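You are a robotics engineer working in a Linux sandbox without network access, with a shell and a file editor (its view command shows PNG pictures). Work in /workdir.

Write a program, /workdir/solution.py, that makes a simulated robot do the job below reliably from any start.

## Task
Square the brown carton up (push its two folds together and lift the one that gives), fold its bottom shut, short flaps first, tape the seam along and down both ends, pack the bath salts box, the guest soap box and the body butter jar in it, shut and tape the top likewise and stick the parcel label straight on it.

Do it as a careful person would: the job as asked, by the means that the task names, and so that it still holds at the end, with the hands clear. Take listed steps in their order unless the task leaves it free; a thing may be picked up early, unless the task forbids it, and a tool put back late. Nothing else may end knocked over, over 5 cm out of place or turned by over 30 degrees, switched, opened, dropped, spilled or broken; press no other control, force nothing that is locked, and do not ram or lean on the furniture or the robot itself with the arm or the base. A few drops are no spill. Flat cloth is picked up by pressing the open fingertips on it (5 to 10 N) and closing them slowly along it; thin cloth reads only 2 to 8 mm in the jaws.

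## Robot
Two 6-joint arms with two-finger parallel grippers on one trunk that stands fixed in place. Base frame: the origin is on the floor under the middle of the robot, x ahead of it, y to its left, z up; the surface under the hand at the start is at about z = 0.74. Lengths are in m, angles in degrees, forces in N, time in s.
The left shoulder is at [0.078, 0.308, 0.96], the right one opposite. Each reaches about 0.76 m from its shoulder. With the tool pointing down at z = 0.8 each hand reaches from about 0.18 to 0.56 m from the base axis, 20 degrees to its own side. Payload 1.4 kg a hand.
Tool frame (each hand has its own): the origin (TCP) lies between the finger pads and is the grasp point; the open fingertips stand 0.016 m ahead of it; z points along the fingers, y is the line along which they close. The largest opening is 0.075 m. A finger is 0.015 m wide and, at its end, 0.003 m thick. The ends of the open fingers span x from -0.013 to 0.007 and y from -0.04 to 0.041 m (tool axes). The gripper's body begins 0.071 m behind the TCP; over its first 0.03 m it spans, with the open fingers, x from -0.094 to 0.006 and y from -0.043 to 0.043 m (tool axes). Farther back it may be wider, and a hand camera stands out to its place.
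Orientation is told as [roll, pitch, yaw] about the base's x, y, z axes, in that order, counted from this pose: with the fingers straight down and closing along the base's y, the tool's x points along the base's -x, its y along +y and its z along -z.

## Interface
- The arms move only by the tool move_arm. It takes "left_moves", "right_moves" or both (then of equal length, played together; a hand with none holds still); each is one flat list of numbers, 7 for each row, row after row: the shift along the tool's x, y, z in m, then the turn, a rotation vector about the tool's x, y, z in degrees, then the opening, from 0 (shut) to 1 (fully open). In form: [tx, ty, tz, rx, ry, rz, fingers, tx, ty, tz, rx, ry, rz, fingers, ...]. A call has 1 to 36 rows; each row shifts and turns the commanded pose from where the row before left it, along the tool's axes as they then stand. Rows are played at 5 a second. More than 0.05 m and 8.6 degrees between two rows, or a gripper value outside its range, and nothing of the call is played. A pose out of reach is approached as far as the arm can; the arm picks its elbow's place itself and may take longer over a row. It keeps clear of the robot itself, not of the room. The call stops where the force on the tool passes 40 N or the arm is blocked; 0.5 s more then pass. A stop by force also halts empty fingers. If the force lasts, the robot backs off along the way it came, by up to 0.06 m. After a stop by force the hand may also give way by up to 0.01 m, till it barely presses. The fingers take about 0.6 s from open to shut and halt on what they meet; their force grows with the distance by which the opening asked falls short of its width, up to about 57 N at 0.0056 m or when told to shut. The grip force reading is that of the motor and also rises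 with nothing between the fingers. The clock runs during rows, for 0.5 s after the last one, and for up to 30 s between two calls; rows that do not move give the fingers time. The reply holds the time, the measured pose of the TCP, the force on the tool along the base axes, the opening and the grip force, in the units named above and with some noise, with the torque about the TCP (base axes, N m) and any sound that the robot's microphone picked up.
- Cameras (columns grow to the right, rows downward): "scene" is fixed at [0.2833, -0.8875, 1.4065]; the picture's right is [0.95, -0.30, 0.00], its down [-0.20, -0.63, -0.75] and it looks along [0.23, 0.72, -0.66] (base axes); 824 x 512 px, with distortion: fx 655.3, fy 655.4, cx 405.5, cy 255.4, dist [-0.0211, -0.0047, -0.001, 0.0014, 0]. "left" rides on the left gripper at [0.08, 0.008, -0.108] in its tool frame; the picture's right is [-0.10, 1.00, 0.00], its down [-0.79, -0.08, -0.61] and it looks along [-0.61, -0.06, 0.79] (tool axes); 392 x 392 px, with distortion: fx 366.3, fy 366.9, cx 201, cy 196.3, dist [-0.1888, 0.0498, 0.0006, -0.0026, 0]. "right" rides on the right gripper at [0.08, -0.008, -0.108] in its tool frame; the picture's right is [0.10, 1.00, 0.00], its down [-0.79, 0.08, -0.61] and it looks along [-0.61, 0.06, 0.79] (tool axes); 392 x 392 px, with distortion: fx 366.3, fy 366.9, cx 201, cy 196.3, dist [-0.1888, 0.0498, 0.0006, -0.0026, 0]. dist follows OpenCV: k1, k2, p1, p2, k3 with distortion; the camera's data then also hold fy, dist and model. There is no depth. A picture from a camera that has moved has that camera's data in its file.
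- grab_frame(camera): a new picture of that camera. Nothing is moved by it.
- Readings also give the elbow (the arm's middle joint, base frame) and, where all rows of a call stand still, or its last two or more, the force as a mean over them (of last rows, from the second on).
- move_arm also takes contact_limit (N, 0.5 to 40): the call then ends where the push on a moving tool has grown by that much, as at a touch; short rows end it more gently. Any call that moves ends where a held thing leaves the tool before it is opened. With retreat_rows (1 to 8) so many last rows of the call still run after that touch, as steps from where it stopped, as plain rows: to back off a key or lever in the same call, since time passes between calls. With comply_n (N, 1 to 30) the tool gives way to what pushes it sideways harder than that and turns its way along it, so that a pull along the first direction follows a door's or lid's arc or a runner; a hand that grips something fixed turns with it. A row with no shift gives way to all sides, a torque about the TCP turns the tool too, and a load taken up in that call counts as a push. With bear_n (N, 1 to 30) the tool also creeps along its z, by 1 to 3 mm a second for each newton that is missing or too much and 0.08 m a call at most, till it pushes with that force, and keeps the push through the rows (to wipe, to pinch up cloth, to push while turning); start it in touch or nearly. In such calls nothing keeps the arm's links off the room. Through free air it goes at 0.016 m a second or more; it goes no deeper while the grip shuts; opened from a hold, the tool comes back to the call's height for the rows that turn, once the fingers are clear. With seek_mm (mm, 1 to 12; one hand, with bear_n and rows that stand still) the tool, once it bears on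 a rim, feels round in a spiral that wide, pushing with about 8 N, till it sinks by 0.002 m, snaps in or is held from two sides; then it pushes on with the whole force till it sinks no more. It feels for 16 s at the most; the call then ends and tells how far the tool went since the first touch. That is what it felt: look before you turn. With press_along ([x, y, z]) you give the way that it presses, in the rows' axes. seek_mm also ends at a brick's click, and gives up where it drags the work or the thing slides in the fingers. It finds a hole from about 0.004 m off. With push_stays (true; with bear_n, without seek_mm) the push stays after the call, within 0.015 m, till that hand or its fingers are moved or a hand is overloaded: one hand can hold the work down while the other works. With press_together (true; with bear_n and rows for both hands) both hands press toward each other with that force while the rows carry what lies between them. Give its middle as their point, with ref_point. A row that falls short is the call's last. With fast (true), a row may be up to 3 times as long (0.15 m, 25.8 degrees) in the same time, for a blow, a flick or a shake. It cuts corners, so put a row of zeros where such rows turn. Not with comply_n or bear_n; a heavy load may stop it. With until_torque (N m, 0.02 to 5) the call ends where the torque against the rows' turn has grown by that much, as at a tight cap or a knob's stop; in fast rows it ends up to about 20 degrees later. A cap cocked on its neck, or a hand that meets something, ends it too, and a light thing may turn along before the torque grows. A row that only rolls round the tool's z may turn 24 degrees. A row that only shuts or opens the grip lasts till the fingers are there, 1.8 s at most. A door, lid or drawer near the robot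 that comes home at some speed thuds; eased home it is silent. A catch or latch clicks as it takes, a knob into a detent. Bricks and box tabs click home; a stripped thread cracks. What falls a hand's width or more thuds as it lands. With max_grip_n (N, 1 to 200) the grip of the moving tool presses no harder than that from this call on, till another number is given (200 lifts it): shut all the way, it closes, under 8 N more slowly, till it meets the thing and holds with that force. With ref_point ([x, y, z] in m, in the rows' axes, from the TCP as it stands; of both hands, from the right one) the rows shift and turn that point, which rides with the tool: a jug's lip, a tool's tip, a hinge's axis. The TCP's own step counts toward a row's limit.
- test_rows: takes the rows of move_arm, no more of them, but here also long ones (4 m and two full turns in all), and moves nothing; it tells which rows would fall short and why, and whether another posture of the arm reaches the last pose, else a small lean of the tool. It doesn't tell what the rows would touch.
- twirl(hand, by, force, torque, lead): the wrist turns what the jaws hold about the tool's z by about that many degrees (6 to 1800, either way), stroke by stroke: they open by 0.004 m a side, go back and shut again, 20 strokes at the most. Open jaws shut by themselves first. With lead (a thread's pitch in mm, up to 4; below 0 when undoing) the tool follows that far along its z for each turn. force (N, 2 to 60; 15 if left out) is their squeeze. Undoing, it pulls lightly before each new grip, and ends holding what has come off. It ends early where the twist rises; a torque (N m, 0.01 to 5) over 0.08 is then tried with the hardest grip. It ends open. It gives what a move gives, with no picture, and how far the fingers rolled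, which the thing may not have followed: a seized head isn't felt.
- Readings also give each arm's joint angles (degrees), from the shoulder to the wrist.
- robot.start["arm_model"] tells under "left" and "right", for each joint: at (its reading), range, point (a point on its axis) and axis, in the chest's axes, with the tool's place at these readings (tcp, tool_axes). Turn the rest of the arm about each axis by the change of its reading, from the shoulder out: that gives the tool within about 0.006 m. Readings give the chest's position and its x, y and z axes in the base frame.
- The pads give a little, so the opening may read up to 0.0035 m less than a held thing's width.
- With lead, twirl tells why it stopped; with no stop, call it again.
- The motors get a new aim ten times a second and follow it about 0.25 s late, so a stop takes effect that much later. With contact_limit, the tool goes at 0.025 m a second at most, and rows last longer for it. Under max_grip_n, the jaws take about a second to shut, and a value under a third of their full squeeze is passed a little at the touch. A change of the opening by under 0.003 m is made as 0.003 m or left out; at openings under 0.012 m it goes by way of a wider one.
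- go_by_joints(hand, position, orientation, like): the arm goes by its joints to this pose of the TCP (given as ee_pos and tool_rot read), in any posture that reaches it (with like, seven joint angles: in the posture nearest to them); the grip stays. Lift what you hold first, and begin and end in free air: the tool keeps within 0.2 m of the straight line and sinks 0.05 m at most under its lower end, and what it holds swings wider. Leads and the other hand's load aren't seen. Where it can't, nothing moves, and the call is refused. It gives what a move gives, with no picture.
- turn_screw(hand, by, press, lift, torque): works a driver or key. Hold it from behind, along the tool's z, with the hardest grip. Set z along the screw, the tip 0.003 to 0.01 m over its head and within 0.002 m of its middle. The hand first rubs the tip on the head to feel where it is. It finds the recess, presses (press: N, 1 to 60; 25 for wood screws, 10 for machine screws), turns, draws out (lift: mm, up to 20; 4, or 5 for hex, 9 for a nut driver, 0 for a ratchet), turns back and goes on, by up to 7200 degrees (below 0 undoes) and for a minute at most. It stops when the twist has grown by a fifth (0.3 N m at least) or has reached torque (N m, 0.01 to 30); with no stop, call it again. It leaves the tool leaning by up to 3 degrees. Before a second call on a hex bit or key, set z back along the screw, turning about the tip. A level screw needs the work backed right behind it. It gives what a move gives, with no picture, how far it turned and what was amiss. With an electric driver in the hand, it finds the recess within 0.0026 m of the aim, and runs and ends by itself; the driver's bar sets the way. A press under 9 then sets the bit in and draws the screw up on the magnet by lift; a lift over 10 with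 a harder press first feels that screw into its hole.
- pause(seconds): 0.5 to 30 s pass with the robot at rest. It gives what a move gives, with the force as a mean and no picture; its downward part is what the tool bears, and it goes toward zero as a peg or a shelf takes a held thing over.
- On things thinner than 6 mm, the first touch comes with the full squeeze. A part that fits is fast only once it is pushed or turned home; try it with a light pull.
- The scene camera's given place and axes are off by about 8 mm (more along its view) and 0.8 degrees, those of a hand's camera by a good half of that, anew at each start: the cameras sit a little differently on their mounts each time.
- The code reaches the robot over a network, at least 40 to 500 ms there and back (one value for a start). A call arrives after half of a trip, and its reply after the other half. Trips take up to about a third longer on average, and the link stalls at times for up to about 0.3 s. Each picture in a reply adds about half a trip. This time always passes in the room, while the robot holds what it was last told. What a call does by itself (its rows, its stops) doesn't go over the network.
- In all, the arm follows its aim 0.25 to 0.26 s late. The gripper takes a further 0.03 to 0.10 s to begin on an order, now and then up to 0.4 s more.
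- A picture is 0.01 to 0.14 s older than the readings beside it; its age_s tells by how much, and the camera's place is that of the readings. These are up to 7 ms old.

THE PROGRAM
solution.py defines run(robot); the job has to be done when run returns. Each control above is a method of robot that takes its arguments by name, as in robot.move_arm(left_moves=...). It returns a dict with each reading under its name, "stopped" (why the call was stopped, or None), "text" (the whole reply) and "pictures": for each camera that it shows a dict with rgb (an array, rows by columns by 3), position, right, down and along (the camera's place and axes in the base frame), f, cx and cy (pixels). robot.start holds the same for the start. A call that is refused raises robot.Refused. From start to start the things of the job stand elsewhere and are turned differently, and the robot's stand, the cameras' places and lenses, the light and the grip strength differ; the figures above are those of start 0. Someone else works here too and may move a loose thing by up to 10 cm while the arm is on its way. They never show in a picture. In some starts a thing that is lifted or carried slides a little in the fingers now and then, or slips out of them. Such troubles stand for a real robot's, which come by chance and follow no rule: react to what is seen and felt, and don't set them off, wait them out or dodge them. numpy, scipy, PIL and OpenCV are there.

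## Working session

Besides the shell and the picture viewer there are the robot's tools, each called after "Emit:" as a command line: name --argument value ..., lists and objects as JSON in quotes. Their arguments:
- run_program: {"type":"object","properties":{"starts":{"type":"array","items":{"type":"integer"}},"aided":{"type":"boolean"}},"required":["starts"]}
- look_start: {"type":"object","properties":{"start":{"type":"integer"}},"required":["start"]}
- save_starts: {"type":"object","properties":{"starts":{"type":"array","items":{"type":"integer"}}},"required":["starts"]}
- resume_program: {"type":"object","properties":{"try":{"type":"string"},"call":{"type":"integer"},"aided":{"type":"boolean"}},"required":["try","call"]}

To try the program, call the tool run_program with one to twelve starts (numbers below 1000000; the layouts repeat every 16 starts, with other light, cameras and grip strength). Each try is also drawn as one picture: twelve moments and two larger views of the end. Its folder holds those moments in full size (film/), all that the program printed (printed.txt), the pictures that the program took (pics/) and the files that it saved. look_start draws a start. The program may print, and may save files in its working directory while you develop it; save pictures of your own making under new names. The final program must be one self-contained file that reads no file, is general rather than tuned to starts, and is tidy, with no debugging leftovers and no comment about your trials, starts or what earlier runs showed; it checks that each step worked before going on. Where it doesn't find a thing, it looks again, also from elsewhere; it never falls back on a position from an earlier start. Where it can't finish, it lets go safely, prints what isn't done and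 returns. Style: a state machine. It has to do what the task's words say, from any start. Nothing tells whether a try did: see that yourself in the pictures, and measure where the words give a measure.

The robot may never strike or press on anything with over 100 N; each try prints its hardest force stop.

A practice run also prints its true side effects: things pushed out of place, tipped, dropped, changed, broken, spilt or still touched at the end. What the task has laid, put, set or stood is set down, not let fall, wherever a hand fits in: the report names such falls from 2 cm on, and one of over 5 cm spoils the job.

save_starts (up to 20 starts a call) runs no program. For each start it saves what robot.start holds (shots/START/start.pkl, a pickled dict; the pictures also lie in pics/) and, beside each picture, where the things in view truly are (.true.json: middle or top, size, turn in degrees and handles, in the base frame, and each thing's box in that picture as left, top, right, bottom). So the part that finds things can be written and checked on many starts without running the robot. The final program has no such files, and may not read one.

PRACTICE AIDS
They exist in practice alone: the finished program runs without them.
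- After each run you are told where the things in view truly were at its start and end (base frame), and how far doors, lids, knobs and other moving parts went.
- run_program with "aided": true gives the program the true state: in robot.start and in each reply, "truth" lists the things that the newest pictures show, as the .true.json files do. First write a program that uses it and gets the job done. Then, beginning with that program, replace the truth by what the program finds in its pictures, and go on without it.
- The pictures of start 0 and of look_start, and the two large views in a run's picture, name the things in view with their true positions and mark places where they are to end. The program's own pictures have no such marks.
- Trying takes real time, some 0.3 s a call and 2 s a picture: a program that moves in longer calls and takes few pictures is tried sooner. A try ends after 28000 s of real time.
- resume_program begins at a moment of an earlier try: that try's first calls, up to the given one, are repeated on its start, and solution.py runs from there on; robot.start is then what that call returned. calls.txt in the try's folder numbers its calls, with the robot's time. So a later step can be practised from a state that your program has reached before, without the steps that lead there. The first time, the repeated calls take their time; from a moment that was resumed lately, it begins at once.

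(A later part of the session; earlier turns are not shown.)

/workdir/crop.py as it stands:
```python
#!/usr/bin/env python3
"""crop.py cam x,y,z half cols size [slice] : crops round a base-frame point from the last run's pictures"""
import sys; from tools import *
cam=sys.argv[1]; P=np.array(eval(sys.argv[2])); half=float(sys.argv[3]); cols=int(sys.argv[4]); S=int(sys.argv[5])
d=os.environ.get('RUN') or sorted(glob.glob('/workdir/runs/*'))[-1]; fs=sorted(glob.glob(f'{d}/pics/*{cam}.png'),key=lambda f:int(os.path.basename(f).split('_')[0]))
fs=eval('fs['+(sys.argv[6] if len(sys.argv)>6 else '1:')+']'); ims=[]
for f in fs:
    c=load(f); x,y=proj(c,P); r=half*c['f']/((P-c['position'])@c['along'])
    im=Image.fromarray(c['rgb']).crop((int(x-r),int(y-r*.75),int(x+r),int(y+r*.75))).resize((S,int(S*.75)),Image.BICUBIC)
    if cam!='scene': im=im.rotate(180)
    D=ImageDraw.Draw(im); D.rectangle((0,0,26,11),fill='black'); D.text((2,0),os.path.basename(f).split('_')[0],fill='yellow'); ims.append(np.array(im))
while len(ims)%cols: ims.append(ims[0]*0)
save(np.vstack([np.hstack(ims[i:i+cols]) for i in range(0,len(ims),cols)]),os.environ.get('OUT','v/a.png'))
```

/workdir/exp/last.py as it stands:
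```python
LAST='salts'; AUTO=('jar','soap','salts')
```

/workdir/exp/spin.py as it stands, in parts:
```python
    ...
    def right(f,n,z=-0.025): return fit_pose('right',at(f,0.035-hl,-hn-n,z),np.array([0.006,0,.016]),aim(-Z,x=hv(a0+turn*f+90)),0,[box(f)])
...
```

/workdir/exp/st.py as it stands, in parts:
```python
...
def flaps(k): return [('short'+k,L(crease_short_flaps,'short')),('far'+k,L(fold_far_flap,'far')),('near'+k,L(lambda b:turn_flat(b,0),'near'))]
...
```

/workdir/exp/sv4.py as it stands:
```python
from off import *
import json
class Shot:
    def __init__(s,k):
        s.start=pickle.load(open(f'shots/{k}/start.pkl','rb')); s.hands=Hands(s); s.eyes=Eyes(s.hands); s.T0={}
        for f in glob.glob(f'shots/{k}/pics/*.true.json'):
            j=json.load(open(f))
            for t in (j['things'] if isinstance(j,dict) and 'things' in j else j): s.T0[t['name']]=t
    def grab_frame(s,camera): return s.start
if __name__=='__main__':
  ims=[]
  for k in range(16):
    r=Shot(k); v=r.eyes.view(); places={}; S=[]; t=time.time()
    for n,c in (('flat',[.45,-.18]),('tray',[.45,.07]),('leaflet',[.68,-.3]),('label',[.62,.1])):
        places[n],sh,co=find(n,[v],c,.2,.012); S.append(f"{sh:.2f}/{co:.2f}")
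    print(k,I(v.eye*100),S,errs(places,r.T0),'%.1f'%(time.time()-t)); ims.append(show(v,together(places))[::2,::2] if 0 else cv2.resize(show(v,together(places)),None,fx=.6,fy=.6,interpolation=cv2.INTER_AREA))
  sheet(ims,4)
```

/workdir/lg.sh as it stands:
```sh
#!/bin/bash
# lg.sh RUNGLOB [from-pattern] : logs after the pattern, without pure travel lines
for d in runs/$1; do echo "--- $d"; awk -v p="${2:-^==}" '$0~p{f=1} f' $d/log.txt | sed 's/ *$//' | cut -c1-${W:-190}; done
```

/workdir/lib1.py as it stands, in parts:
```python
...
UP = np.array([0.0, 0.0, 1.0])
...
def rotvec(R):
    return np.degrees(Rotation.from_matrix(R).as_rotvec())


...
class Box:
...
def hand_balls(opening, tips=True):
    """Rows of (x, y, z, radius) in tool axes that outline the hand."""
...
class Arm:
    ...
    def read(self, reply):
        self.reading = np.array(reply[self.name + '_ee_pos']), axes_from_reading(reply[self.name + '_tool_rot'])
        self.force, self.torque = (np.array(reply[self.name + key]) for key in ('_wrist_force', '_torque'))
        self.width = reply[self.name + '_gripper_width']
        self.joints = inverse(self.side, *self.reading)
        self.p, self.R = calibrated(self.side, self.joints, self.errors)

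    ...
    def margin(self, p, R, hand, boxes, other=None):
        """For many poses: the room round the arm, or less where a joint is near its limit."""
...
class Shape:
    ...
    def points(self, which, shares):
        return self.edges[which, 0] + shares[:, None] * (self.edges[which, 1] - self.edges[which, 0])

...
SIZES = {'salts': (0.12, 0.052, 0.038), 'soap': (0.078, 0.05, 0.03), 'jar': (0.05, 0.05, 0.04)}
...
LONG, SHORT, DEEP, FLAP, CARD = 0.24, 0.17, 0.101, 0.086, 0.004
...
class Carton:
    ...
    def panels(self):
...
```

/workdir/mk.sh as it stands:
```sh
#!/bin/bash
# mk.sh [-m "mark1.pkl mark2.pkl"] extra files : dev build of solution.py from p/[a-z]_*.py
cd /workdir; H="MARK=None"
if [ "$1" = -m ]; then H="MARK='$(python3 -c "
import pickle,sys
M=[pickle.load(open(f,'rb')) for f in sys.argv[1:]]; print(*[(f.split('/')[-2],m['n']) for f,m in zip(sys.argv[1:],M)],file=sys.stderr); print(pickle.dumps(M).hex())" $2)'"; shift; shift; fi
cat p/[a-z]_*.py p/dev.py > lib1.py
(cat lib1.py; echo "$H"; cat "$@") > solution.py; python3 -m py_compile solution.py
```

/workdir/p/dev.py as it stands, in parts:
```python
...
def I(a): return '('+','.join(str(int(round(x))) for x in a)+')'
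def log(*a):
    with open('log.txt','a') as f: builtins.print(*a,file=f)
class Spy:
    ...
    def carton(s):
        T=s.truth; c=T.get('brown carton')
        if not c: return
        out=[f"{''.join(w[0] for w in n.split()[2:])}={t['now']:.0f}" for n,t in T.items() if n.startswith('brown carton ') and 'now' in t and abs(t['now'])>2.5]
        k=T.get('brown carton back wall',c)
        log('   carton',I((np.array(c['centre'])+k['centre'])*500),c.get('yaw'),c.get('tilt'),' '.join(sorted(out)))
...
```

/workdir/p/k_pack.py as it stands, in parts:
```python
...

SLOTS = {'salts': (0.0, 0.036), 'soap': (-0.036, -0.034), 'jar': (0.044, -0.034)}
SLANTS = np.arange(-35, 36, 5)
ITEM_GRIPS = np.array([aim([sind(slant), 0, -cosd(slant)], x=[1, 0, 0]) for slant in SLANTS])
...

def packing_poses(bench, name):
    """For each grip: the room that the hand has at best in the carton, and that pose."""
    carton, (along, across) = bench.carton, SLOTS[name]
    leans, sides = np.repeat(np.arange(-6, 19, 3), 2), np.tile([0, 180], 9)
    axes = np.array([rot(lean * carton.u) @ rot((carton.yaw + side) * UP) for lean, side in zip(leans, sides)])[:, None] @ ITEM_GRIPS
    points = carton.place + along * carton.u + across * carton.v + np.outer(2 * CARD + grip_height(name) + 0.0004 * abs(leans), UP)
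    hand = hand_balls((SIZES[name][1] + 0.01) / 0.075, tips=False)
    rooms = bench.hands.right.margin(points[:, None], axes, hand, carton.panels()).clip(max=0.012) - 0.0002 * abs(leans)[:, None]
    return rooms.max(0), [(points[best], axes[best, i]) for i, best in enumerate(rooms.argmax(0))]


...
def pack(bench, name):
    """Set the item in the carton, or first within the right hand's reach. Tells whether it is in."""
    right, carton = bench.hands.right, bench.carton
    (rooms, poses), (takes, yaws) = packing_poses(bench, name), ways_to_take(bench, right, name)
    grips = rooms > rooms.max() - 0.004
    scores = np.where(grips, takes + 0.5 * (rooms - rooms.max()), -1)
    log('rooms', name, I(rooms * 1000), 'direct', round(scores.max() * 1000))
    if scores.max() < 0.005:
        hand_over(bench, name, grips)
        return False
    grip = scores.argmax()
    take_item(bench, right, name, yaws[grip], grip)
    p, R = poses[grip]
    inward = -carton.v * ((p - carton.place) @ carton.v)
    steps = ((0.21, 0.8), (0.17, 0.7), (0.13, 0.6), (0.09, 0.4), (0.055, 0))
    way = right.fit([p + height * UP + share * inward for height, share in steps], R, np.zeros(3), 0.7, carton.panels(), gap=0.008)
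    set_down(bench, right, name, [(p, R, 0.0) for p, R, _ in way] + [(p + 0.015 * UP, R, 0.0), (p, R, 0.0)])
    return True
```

```bash
cd /workdir; python3 crop.py scene "(0.44,-0.16,0.9)" 0.25 2 520 "-4:"
```

```text
(no output)
```

View /workdir/v/a.png

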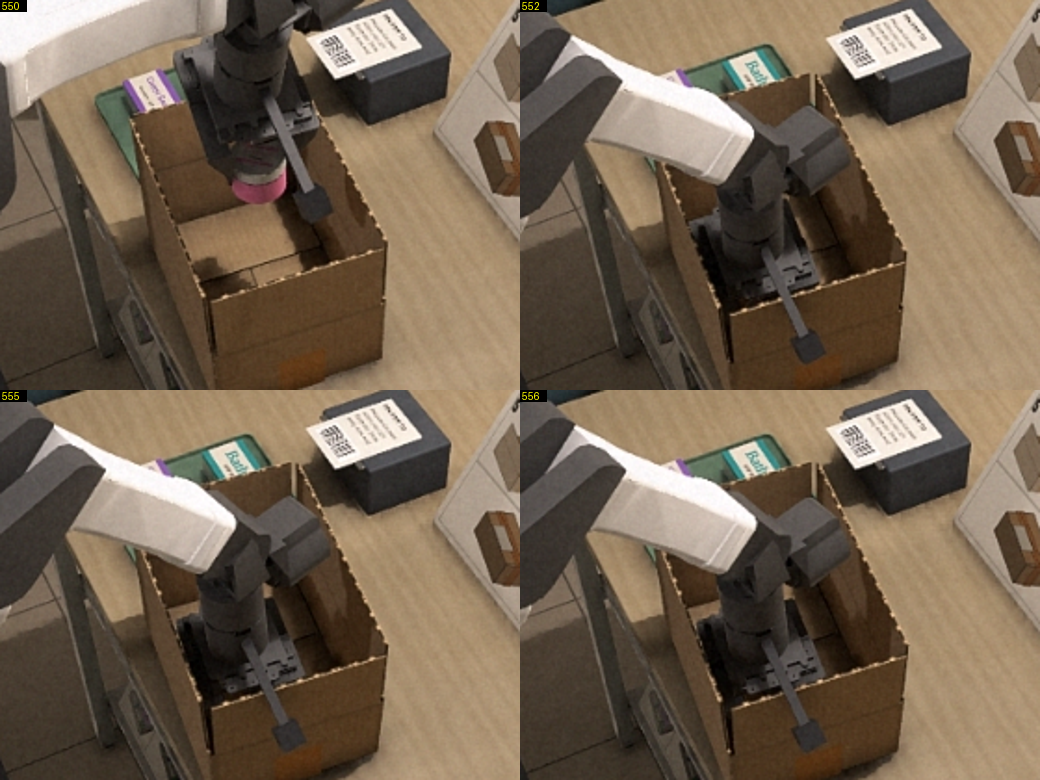

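```bash
cd /workdir; python3 - <<'E'
s=open('p/k_pack.py').read()
s=s.replace('''def packing_poses(''','''def surroundings(carton):
    """All that lies outside the open carton's walls and flaps."""
    return [Box(middle + 0.048 * axes[:, 1] + FLAP / 2 * UP, axes, [0.2, 0.05, (depth + FLAP) / 2])
            for middle, axes, _, depth in map(carton.wall, range(4))]


def packing_poses(''').replace("carton.panels()","surroundings(carton)")
open('p/k_pack.py','w').write(s)
E
./mk.sh exp/st.py exp/last.py; python3 -W ignore exp/plan.py packing 5 13
```

```text
packing
  5 rooms jar (-5,-3,-3,-3,-2,-7,-13,-18,-25,-14,-4,-5,-6,-13,-24) direct 15 rooms soap (-11,-7,-3,-3,-2,-2,-5,-12,-18,-7,-4,-5,-6,-7,-16) direct -68 relay soap (435,60,120) 0 11 rooms soap (-11,-7,-3,-3,-2,-2,-5,-12,-18,-7,-4,-5,-6,-7,-16) direct 10 rooms salts (-47,-43,-37,-30,-22,-14,-5,3,4,2,-9,-21,-32,-43,-54) direct -321 relay salts (450,75,105) -15 14 rooms salts (-47,-43,-37,-30,-22,-14,-5,3,4,2,-9,-21,-32,-43,-54) direct 13 7s
  13 rooms jar (-5,-3,-3,-3,-2,-7,-13,-18,-25,-14,-4,-5,-6,-7,-16) direct 15 rooms soap (-11,-7,-3,-3,-2,-2,-5,-10,-18,-7,-4,-5,-6,-12,-23) direct 10 rooms salts (-47,-43,-37,-30,-22,-14,-5,3,4,2,-11,-27,-39,-50,-61) direct -121 relay salts (454,-34,255) 35 10 rooms salts (-47,-43,-37,-30,-22,-14,-5,3,4,2,-11,-27,-39,-50,-61) direct 15 7s
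```

```bash
cd /workdir; python3 - <<'E'
s=open('p/k_pack.py').read()
s=s.replace('''    hand = hand_balls((SIZES[name][1] + 0.01) / 0.075, tips=False)
    rooms = bench.hands.right.margin(points[:, None], axes, hand, surroundings(carton)).clip(max=0.012) - 0.0002 * abs(leans)[:, None]
''','''    rooms = bench.hands.right.margin(points[:, None], axes, hand_balls(0.3, tips=False), surroundings(carton)).clip(max=0.014)
    rooms -= 0.0004 * abs(leans - 150 * across)[:, None]
''').replace("np.zeros(3), 0.7, surr","np.zeros(3), 0.5, surr").replace("    log('rooms', name, I(rooms * 1000),","    log('rooms', name, I(rooms * 1000), I(rotvec(poses[scores.argmax()][1] @ ITEM_GRIPS[scores.argmax()].T)),")
open('p/k_pack.py','w').write(s)
E
./mk.sh exp/st.py exp/last.py; python3 -W ignore exp/plan.py packing 5 13 4
```

```text
packing
  5 rooms jar (-4,1,7,6,-1,-7,-13,-18,-26,-14,-2,8,0,-12,-24) (-5,5,-90) direct 14 rooms soap (-12,-7,-1,6,7,1,-5,-14,-18,-6,6,8,5,-6,-16) (5,5,90) direct -68 relay soap (435,60,90) 0 11 rooms soap (-12,-7,-1,6,7,1,-5,-14,-18,-6,6,8,5,-6,-16) (-5,5,-90) direct 9 rooms salts (-48,-43,-37,-30,-22,-13,-5,3,9,3,-9,-21,-31,-43,-55) (14,-14,-89) direct -426 relay salts (450,75,105) -15 13 rooms salts (-48,-43,-37,-30,-22,-13,-5,3,9,3,-9,-21,-31,-43,-55) (14,-14,-89) direct 13 7s
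  13 rooms jar (-4,1,7,6,-1,-7,-13,-18,-26,-14,-2,8,7,-4,-15) (-5,5,-90) direct 14 rooms soap (-12,-7,-1,6,7,1,-5,-10,-18,-6,6,8,1,-12,-23) (-5,5,-90) direct 9 rooms salts (-48,-43,-37,-30,-22,-13,-5,3,9,3,-12,-27,-39,-51,-62) (14,-14,-89) direct -197 relay salts (454,-34,105) -35 10 rooms salts (-48,-43,-37,-30,-22,-13,-5,3,9,3,-12,-27,-39,-51,-62) (14,-14,-89) direct 14 7s
  4 rooms jar (-4,1,7,6,-1,-7,-13,-18,-26,-14,-2,8,-1,-13,-24) (-5,5,-90) direct 14 rooms soap (-12,-7,-1,6,7,1,-5,-14,-18,-6,6,8,5,-6,-16) (5,5,90) direct -99 relay soap (385,-10,165) 0 12 rooms soap (-12,-7,-1,6,7,1,-5,-14,-18,-6,6,8,5,-6,-16) (-5,5,-90) direct 13 rooms salts (-48,-43,-37,-30,-22,-13,-5,3,9,3,-9,-21,-31,-44,-55) (14,-14,-89) direct -380 relay salts (400,-10,180) 0 16 rooms salts (-48,-43,-37,-30,-22,-13,-5,3,9,3,-9,-21,-31,-44,-55) (14,-14,-89) direct 16 9s
```

```bash
cd /workdir; ./mk.sh -m "runs/094_start5/mark_flip.pkl" exp/st.py exp/last.py
```

```text
('094_start5', 468)
```

Emit:
resume_program --try "094_start5" --call 468 --aided true

```text
start 5: the program ran to its end; ended at 912 s after 222 calls; force stops 0; side effects: none; picture: runs/096_start5/film.png
truly, at the start (base frame, m): brown carton middle [0.511, -0.173, 0.742], turned -94.0 degrees; bath salts box middle [0.54, 0.1, 0.763], turned -90.0 degrees; brown carton inside top [0.466, -0.17, 0.828], turned -94.0 degrees; guest soap box middle [0.445, 0.142, 0.759], turned -90.0 degrees; body butter jar middle [0.445, 0.045, 0.764], turned -90.0 degrees; parcel label middle [0.684, 0.07, 0.815], turned -90.0 degrees; brown carton left bottom flap middle [0.424, -0.132, 0.749], turned to 0.0 degrees (shut 90.0, open 0.0); brown carton front bottom flap middle [0.417, -0.166, 0.742],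 turned to 0.0 degrees (shut 90.0, open 0.0); brown carton back bottom flap middle [0.406, -0.336, 0.752], turned to 0.0 degrees (shut 90.0, open 0.0); brown carton left wall middle [0.513, -0.138, 0.749], turned to 2.0 degrees (shut 90.0, open 0.0); brown carton right bottom flap middle [0.408, -0.371, 0.745], turned to -0.0 degrees (shut 90.0, open 0.0); brown carton back wall middle [0.5, -0.342, 0.752], turned to 178.0 degrees (shut 90.0, open 0.0); brown carton right wall middle [0.497, -0.377, 0.745], turned to 2.0 degrees (shut 90.0, open 0.0); brown carton left top flap middle [0.603, -0.144, 0.749], turned to 0.0 degrees (shut 90.0, open 0.0); brown carton front top flap middle [0.605, -0.179, 0.742], turned to 0.0 degrees (shut 90.0, open 0.0); toiletries tray middle [0.49, 0.1, 0.745], turned -90.0 degrees
truly, at the end (base frame, m): brown carton middle [0.354, -0.147, 0.792], turned 84.0 degrees; bath salts box middle [0.482, -0.158, 0.766], turned -94.0 degrees; brown carton inside top [0.44, -0.155, 0.748], turned 84.0 degrees; guest soap box middle [0.408, -0.123, 0.762], turned -96.0 degrees; body butter jar middle [0.395, -0.194, 0.767], turned -177.0 degrees; parcel label middle [0.684, 0.07, 0.815], turned -90.0 degrees; brown carton front top flap middle [0.354, -0.147, 0.886], turned to -0.2 degrees (shut 90.0, open 0.0); brown carton right top flap middle [0.452, -0.033, 0.882], turned to -0.9 degrees (shut 90.0, open 0.0); brown carton back top flap middle [0.527, -0.164, 0.886], turned to 0.3 degrees (shut 90.0, open 0.0); brown carton left top flap middle [0.429, -0.276, 0.882], turned to 1.1 degrees (shut 90.0, open 0.0); brown carton right wall middle [0.453, -0.034, 0.792], turned to 89.9 degrees (shut 90.0, open 0.0); brown carton left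 wall middle [0.428, -0.277, 0.792], turned to 89.9 degrees (shut 90.0, open 0.0); brown carton back wall middle [0.527, -0.164, 0.792], turned to 90.1 degrees (shut 90.0, open 0.0); brown carton front bottom flap middle [0.397, -0.151, 0.742], turned to 90.2 degrees (shut 90.0, open 0.0); brown carton right bottom flap middle [0.448, -0.077, 0.746], turned to 89.9 degrees (shut 90.0, open 0.0); brown carton left bottom flap middle [0.433, -0.234, 0.746], turned to 89.9 degrees (shut 90.0, open 0.0)
truly, parts that move: brown carton left bottom flap turns from 90 (shut) to 0 (open) degrees: 0 at the start, 0 to 89.9 on the way, 89.9 at the end; brown carton front bottom flap turns from 90 (shut) to 0 (open) degrees: 0 at the start, 0 to 90.2 on the way, 90.2 at the end; brown carton back bottom flap turns from 90 (shut) to 0 (open) degrees: 0 at the start, 0 to 90.2 on the way, 90.1 at the end; brown carton left wall turns from 90 (shut) to 0 (open) degrees: 2 at the start, 2 to 89.9 on the way, 89.9 at the end; brown carton right bottom flap turns from 90 (shut) to 0 (open) degrees: -0 at the start, -0 to 89.9 on the way, 89.9 at the end; brown carton back wall turns from 90 (shut) to 0 (open) degrees: 178 at the start, 90.1 to 178 on the way, 90.1 at the end; brown carton right wall turns from 90 (shut) to 0 (open) degrees: 2 at the start, 2 to 89.9 on the way, 89.9 at the end; brown carton left top flap turns from 90 (shut) to 0 (open) degrees: 0 at the start, 0 to 1.1 on the way, 1.1 at the end
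```

```bash
cd /workdir; ./lg.sh "096*" | sed 's/ t90 z792//'
```

```text
--- runs/096_start5
== jar
#471 L(416,56,949)e(-2,-2,0)f(0,1,-4)w75 up(442,-147,-95,90)(0,1,0,-1)
#473 R(326,-43,1074)e(1,-2,2)f(-5,-1,-3)w75 up(442,-147,-95,90)(0,1,0,-1)
ITEM jar (441,54,0) moved (-1,0,-1) err (-1,0,89) [0.72 0.47]
rooms jar (-49,-54,-57,4,-1,-7,-13,-18,-26,-14,-2,-1,-13,-25,-35) (5,4,85) direct 12
#479 L(362,377,1008)e(-2,-4,-1)f(6,2,3)w75 up(442,-147,-95,90)(0,1,0,-1)
#481 R(441,54,804)e(-5,1,7)f(0,0,3)w75 up(442,-147,-95,90)(0,1,0,-1)
#484 R(447,53,797)e(0,0,0)f(0,0,2)w75 up(442,-147,-95,90)(0,1,0,-1)
#486 R(446,51,758)e(-1,-2,1)f(0,0,2)w75 up(442,-147,-95,90)(0,1,0,-1)
#488 R(448,52,756)e(1,-1,-1)f(-7,-7,2)w48 up(442,-147,-95,90)(0,1,0,-1)
width 0.0482
#490 R(452,55,811)e(4,2,-6)f(0,0,-4)w48 up(442,-147,-95,90)(0,1,0,-1)
#492 R(435,-196,975)e(2,-2,3)f(4,1,0)w48 up(442,-147,-95,90)(0,1,0,-1)
#494 R(400,-193,782)e(-2,0,4)f(0,0,1)w48 up(442,-147,-95,90)(0,1,0,-1)
#497 R(403,-193,780)e(0,1,1)f(0,-1,1)w48 up(442,-147,-95,90)(0,1,0,-1)
#499 R(402,-193,762)e(0,1,3)f(0,-1,2)w48 up(442,-147,-95,90)(0,1,0,-1)
#501 R(437,-194,972)e(4,1,-1)f(0,1,-3)w60 up(442,-147,-95,90)(0,1,0,-1)
#504 R(376,-96,1057)e(1,-5,-1)f(4,0,2)w75 up(442,-147,-95,90)(0,1,0,-1)
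#506 L(384,19,1029)e(-3,2,-2)f(-6,1,0)w75 up(442,-147,-95,90)(0,1,0,-1)
LOOK packed up(442,-147,-95,90)(0,1,0,-1)
IN salts(-265,72,23)t0 soap(-296,-27,19)t0 jar(44,-36,27)t0
MARK jar 510
== soap
#512 L(429,137,966)e(-3,-2,0)f(1,0,-2)w75 up(442,-147,-95,90)(0,1,0,-1)
#514 L(364,380,1009)e(0,-2,0)f(6,0,3)w75 up(442,-147,-95,90)(0,1,0,-1)
#516 R(351,48,1097)e(-1,-4,1)f(-5,-2,-1)w75 up(442,-147,-95,90)(0,1,0,-1)
ITEM soap (439,150,91) moved (-1,-1,0) err (-1,0,180) [0.79 0.86]
rooms soap (-11,-7,-1,6,7,0,-9,-20,-18,-7,6,8,6,-5,-16) (5,4,85) direct -70
relay soap (428,100,45) 0 10
#522 R(367,-379,1009)e(3,3,0)f(5,-2,3)w75 up(442,-147,-95,90)(0,1,0,-1)
#524 L(434,150,793)e(-5,0,2)f(-1,0,2)w75 up(442,-147,-95,90)(0,1,0,-1)
#527 L(439,150,791)e(0,0,0)f(-7,3,2)w75 up(442,-147,-95,90)(0,1,0,-1)
#529 L(438,151,753)e(-1,1,2)f(0,0,3)w75 up(442,-147,-95,90)(0,1,0,-1)
#531 L(440,150,752)e(1,1,1)f(-1,0,1)w50 up(442,-147,-95,90)(0,1,0,-1)
width 0.0498
#533 L(441,151,808)e(2,1,-3)f(0,0,-5)w50 up(442,-147,-95,90)(0,1,0,-1)
#535 L(425,101,810)e(-3,1,-1)f(6,-4,-3)w50 up(442,-147,-95,90)(0,1,0,-1)
#537 L(424,102,770)e(-5,1,4)f(-1,0,1)w50 up(442,-147,-95,90)(0,1,0,-1)
#540 L(427,100,765)e(-1,0,-1)f(-6,5,1)w50 up(442,-147,-95,90)(0,1,0,-1)
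#542 L(428,103,754)e(0,2,7)f(-2,-1,18)w50 up(442,-147,-95,90)(0,1,0,-1)
#544 L(432,100,804)e(3,0,-7)f(0,-1,-4)w60 up(442,-147,-95,90)(0,1,0,-1)
#546 L(444,208,938)e(2,0,-1)f(1,0,-3)w75 up(442,-147,-95,90)(0,1,0,-1)
#548 R(351,-30,1090)e(0,-4,1)f(-6,-1,-4)w75 up(442,-147,-95,90)(0,1,0,-1)
ITEM soap (428,104,44) moved (0,4,-1) err (0,1,179) [0.64 0.54]
rooms soap (-11,-7,-1,6,7,0,-9,-20,-18,-7,6,8,6,-5,-16) (-5,5,-95) direct 9
#554 L(364,384,1009)e(0,2,1)f(6,1,2)w75 up(442,-147,-95,90)(0,1,0,-1)
#556 R(426,106,798)e(-6,-2,6)f(-1,1,2)w75 up(442,-147,-95,90)(0,1,0,-1)
#559 R(431,108,792)e(-1,0,0)f(-6,-6,1)w75 up(442,-147,-95,90)(0,1,0,-1)
#561 R(432,109,754)e(0,1,2)f(1,1,2)w75 up(442,-147,-95,90)(0,1,0,-1)
#563 R(433,111,752)e(1,3,0)f(4,4,4)w51 up(442,-147,-95,90)(0,1,0,-1)
width 0.0507
#565 R(437,113,807)e(5,4,-5)f(0,1,-4)w51 up(442,-147,-95,90)(0,1,0,-1)
#567 R(439,-106,975)e(2,-1,6)f(-1,1,0)w51 up(442,-147,-95,90)(0,1,0,-1)
#569 R(407,-103,778)e(-3,0,5)f(0,0,1)w51 up(442,-147,-95,90)(0,1,0,-1)
#572 R(409,-103,774)e(-1,0,1)f(1,0,1)w51 up(442,-147,-95,90)(0,1,0,-1)
#574 R(408,-104,756)e(-2,-1,2)f(-1,-1,5)w51 up(442,-147,-95,90)(0,1,0,-1)
#576 R(442,-103,966)e(5,2,-3)f(-7,-3,-3)w59 up(442,-147,-95,90)(0,1,0,-1)
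#579 R(391,-104,1027)e(-3,0,2)f(3,1,1)w74 up(442,-147,-95,90)(0,1,0,-1)
#581 L(320,45,1052)e(-3,1,-5)f(5,1,1)w75 up(442,-147,-95,90)(0,1,0,-1)
LOOK packed up(442,-147,-95,90)(0,1,0,-1)
IN salts(-265,72,23)t0 soap(-29,-36,22)t5 jar(43,-35,27)t0
MARK soap 585
== salts
#587 L(395,118,982)e(-6,-2,1)f(6,0,1)w75 up(442,-147,-95,90)(0,1,0,-1)
#589 R(393,21,1068)e(-3,-3,2)f(-7,-3,-3)w74 up(442,-147,-95,90)(0,1,0,-1)
ITEM salts (537,111,91) moved (0,1,0) err (0,1,180) [0.82 0.81]
rooms salts (-48,-43,-37,-30,-22,-13,-5,4,9,3,-9,-20,-31,-42,-52) (-15,-13,84) direct -461
relay salts (458,70,165) 0 1
#595 L(534,114,798)e(-2,3,3)f(-1,1,3)w75 up(442,-147,-95,90)(0,1,0,-1)
#598 L(538,111,794)e(1,0,-1)f(1,0,2)w75 up(442,-147,-95,90)(0,1,0,-1)
#600 L(536,112,755)e(-1,1,0)f(0,0,3)w75 up(442,-147,-95,90)(0,1,0,-1)
#602 L(536,110,753)e(0,-1,-2)f(-4,1,2)w52 up(442,-147,-95,90)(0,1,0,-1)
width 0.0521
#604 L(538,110,808)e(1,-1,-7)f(1,-1,-5)w52 up(442,-147,-95,90)(0,1,0,-1)
#606 R(369,-377,1009)e(4,4,0)f(6,0,3)w74 up(442,-147,-95,90)(0,1,0,-1)
#608 L(459,70,817)e(1,-1,2)f(-10,6,-3)w52 up(442,-147,-95,90)(0,1,0,-1)
#610 L(455,72,774)e(-3,1,4)f(-2,1,0)w52 up(442,-147,-95,90)(0,1,0,-1)
#613 L(458,71,769)e(-1,1,-1)f(-8,4,-1)w52 up(442,-147,-95,90)(0,1,0,-1)
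#615 L(458,71,754)e(0,0,3)f(-7,4,5)w52 up(442,-147,-95,90)(0,1,0,-1)
#617 L(461,68,809)e(3,-2,-6)f(2,0,-3)w62 up(442,-147,-95,90)(0,1,0,-1)
#619 L(456,166,936)e(-1,-3,-3)f(8,-3,1)w75 up(442,-147,-95,90)(0,1,0,-1)
#621 R(494,-130,1031)e(-4,-3,1)f(-4,-2,-1)w74 up(442,-147,-95,90)(0,1,0,-1)
ITEM salts (458,69,165) moved (0,-1,0) err (1,0,0) [0.48 0.35]
rooms salts (-48,-43,-37,-30,-22,-13,-5,4,9,3,-9,-20,-31,-42,-52) (-15,-13,84) direct 3
relay salts (458,70,165) 0 2
#627 L(455,73,797)e(-4,3,2)f(-8,5,1)w75 up(442,-147,-95,90)(0,1,0,-1)
#630 L(462,68,795)e(3,-1,0)f(-9,6,0)w75 up(442,-147,-95,90)(0,1,0,-1)
#632 L(460,70,758)e(2,0,3)f(-1,0,2)w75 up(442,-147,-95,90)(0,1,0,-1)
#634 L(462,69,756)e(4,0,1)f(9,-5,5)w52 up(442,-147,-95,90)(0,1,0,-1)
width 0.0521
#636 L(464,68,809)e(6,-2,-6)f(2,-1,-4)w52 up(442,-147,-95,90)(0,1,0,-1)
#638 L(457,73,812)e(-1,3,-3)f(11,-7,-2)w52 up(442,-147,-95,90)(0,1,0,-1)
#640 L(456,72,773)e(-2,2,3)f(-1,0,0)w52 up(442,-147,-95,90)(0,1,0,-1)
#643 L(460,70,768)e(1,0,-2)f(-11,6,-2)w52 up(442,-147,-95,90)(0,1,0,-1)
#645 L(458,71,755)e(0,1,4)f(8,-4,8)w52 up(442,-147,-95,90)(0,1,0,-1)
#647 L(461,71,808)e(2,1,-7)f(0,0,-2)w62 up(442,-147,-95,90)(0,1,0,-1)
#649 L(375,122,921)e(-2,4,-3)f(6,-2,1)w75 up(442,-147,-95,90)(0,1,0,-1)
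#651 R(489,-92,986)e(-5,-1,3)f(-1,-1,1)w74 up(442,-147,-95,90)(0,1,0,-1)
ITEM salts (455,71,165) moved (-4,0,0) err (0,0,0) [0.53 0.33]
rooms salts (-48,-43,-37,-30,-22,-13,-5,4,9,3,-9,-20,-31,-42,-52) (-15,-13,84) direct 6
#657 L(368,380,1008)e(4,-1,-1)f(6,2,2)w75 up(442,-147,-95,90)(0,1,0,-1)
#659 R(452,68,800)e(-4,-2,5)f(0,2,1)w74 up(442,-147,-95,90)(0,1,0,-1)
#662 R(455,70,792)e(0,0,-3)f(4,4,0)w74 up(442,-147,-95,90)(0,1,0,-1)
#664 R(457,73,757)e(1,3,2)f(-2,-2,2)w74 up(442,-147,-95,90)(0,1,0,-1)
#666 R(458,74,753)e(2,4,-2)f(-8,-10,-1)w53 up(442,-147,-95,90)(0,1,0,-1)
width 0.0526
#668 R(460,74,809)e(4,4,-6)f(1,1,-5)w53 up(442,-147,-95,90)(0,1,0,-1)
#670 R(485,-57,1036)e(0,-2,1)f(6,4,0)w52 up(442,-147,-95,90)(0,1,0,-1)
#672 R(452,-149,976)e(-2,-2,-1)f(7,2,0)w52 up(442,-147,-95,90)(0,1,0,-1)
#674 R(479,-151,783)e(-4,-2,1)f(0,1,1)w52 up(442,-147,-95,90)(0,1,0,-1)
#677 R(482,-150,781)e(-1,-1,-1)f(-6,0,-1)w52 up(442,-147,-95,90)(0,1,0,-1)
#679 R(484,-149,765)e(1,0,2)f(0,0,3)w52 up(442,-147,-95,90)(0,1,0,-1)
#681 R(463,-144,977)e(8,3,-1)f(1,0,-3)w62 up(442,-147,-95,90)(0,1,0,-1)
#684 R(359,-98,1068)e(8,-1,2)f(0,0,-3)w74 up(442,-147,-95,90)(0,1,0,-1)
#686 L(299,32,1101)e(-1,2,-2)f(6,0,3)w75 up(442,-147,-95,90)(0,1,0,-1)
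LOOK packed up(442,-147,-95,90)(0,1,0,-1)
IN salts(-2,42,26)t0 soap(-29,-36,22)t5 jar(43,-41,27)t0
MARK salts 690
```

```bash
cd /workdir; sed -i "s/'soap': (-0.036, -0.034)/'soap': (-0.044, -0.034)/" p/k_pack.py; echo "LAST='down4'; AUTO=('strip3',)" > exp/last.py; ./mk.sh -m "runs/096_start5/mark_salts.pkl" exp/st.py exp/last.py
```

```text
('096_start5', 690)
```

Emit:
resume_program --try "096_start5" --call 690 --aided true

```text
start 5: the program ran to its end; ended at 1295 s after 232 calls; force stops 0; side effects: none; picture: runs/097_start5/film.png
truly, at the start (base frame, m): brown carton middle [0.511, -0.173, 0.742], turned -94.0 degrees; bath salts box middle [0.54, 0.1, 0.763], turned -90.0 degrees; brown carton inside top [0.466, -0.17, 0.828], turned -94.0 degrees; guest soap box middle [0.445, 0.142, 0.759], turned -90.0 degrees; body butter jar middle [0.445, 0.045, 0.764], turned -90.0 degrees; parcel label middle [0.684, 0.07, 0.815], turned -90.0 degrees; brown carton left bottom flap middle [0.424, -0.132, 0.749], turned to 0.0 degrees (shut 90.0, open 0.0); brown carton front bottom flap middle [0.417, -0.166, 0.742], turned to 0.0 degrees (shut 90.0, open 0.0); brown carton back bottom flap middle [0.406, -0.336, 0.752], turned to 0.0 degrees (shut 90.0, open 0.0); brown carton left wall middle [0.513, -0.138, 0.749], turned to 2.0 degrees (shut 90.0, open 0.0); brown carton right bottom flap middle [0.408, -0.371, 0.745], turned to -0.0 degrees (shut 90.0, open 0.0); brown carton back wall middle [0.5, -0.342, 0.752], turned to 178.0 degrees (shut 90.0, open 0.0); brown carton right wall middle [0.497, -0.377, 0.745], turned to 2.0 degrees (shut 90.0, open 0.0); brown carton left top flap middle [0.603, -0.144, 0.749],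 turned to 0.0 degrees (shut 90.0, open 0.0); brown carton front top flap middle [0.605, -0.179, 0.742], turned to 0.0 degrees (shut 90.0, open 0.0); toiletries tray middle [0.49, 0.1, 0.745], turned -90.0 degrees
truly, at the end (base frame, m): brown carton middle [0.539, -0.203, 0.792], turned -90.0 degrees; parcel label middle [0.684, 0.07, 0.815], turned -90.0 degrees; brown carton left top flap middle [0.453, -0.125, 0.839], turned to 90.0 degrees (shut 90.0, open 0.0); brown carton left wall middle [0.452, -0.082, 0.792], turned to 89.0 degrees (shut 90.0, open 0.0); brown carton back top flap middle [0.409, -0.205, 0.844], turned to 88.6 degrees (shut 90.0, open 0.0); brown carton front top flap middle [0.496, -0.203, 0.843], turned to 90.3 degrees (shut 90.0, open 0.0); brown carton back wall middle [0.366, -0.205, 0.792], turned to 91.0 degrees (shut 90.0, open 0.0); brown carton right top flap middle [0.452, -0.283, 0.839], turned to 90.0 degrees (shut 90.0, open 0.0); toiletries tray middle [0.49, 0.1, 0.745], turned -90.0 degrees; brown carton right wall middle [0.452, -0.326, 0.792], turned to 89.0 degrees (shut 90.0, open 0.0); label feeder middle [0.71, 0.07, 0.777], turned -90.0 degrees
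truly, parts that move: brown carton left bottom flap turns from 90 (shut) to 0 (open) degrees: 0 at the start, 0 to 89.9 on the way, 89.7 at the end; brown carton front bottom flap turns from 90 (shut) to 0 (open) degrees: 0 at the start, 0 to 90.2 on the way, 90 at the end; brown carton back bottom flap turns from 90 (shut) to 0 (open) degrees: 0 at the start, 0 to 90.2 on the way, 90 at the end; brown carton left wall turns from 90 (shut) to 0 (open) degrees: 2 at the start, 2 to 89.9 on the way, 89 at the end; brown carton right bottom flap turns from 90 (shut) to 0 (open) degrees: -0 at the start, -0 to 89.9 on the way, 89.7 at the end; brown carton back wall turns from 90 (shut) to 0 (open) degrees: 178 at the start, 90.1 to 178 on the way, 91 at the end; brown carton right wall turns from 90 (shut) to 0 (open) degrees: 2 at the start, 2 to 89.9 on the way, 89 at the end; brown carton left top flap turns from 90 (shut) to 0 (open) degrees: 0 at the start, 0 to 110.6 on the way, 90 at the end
```

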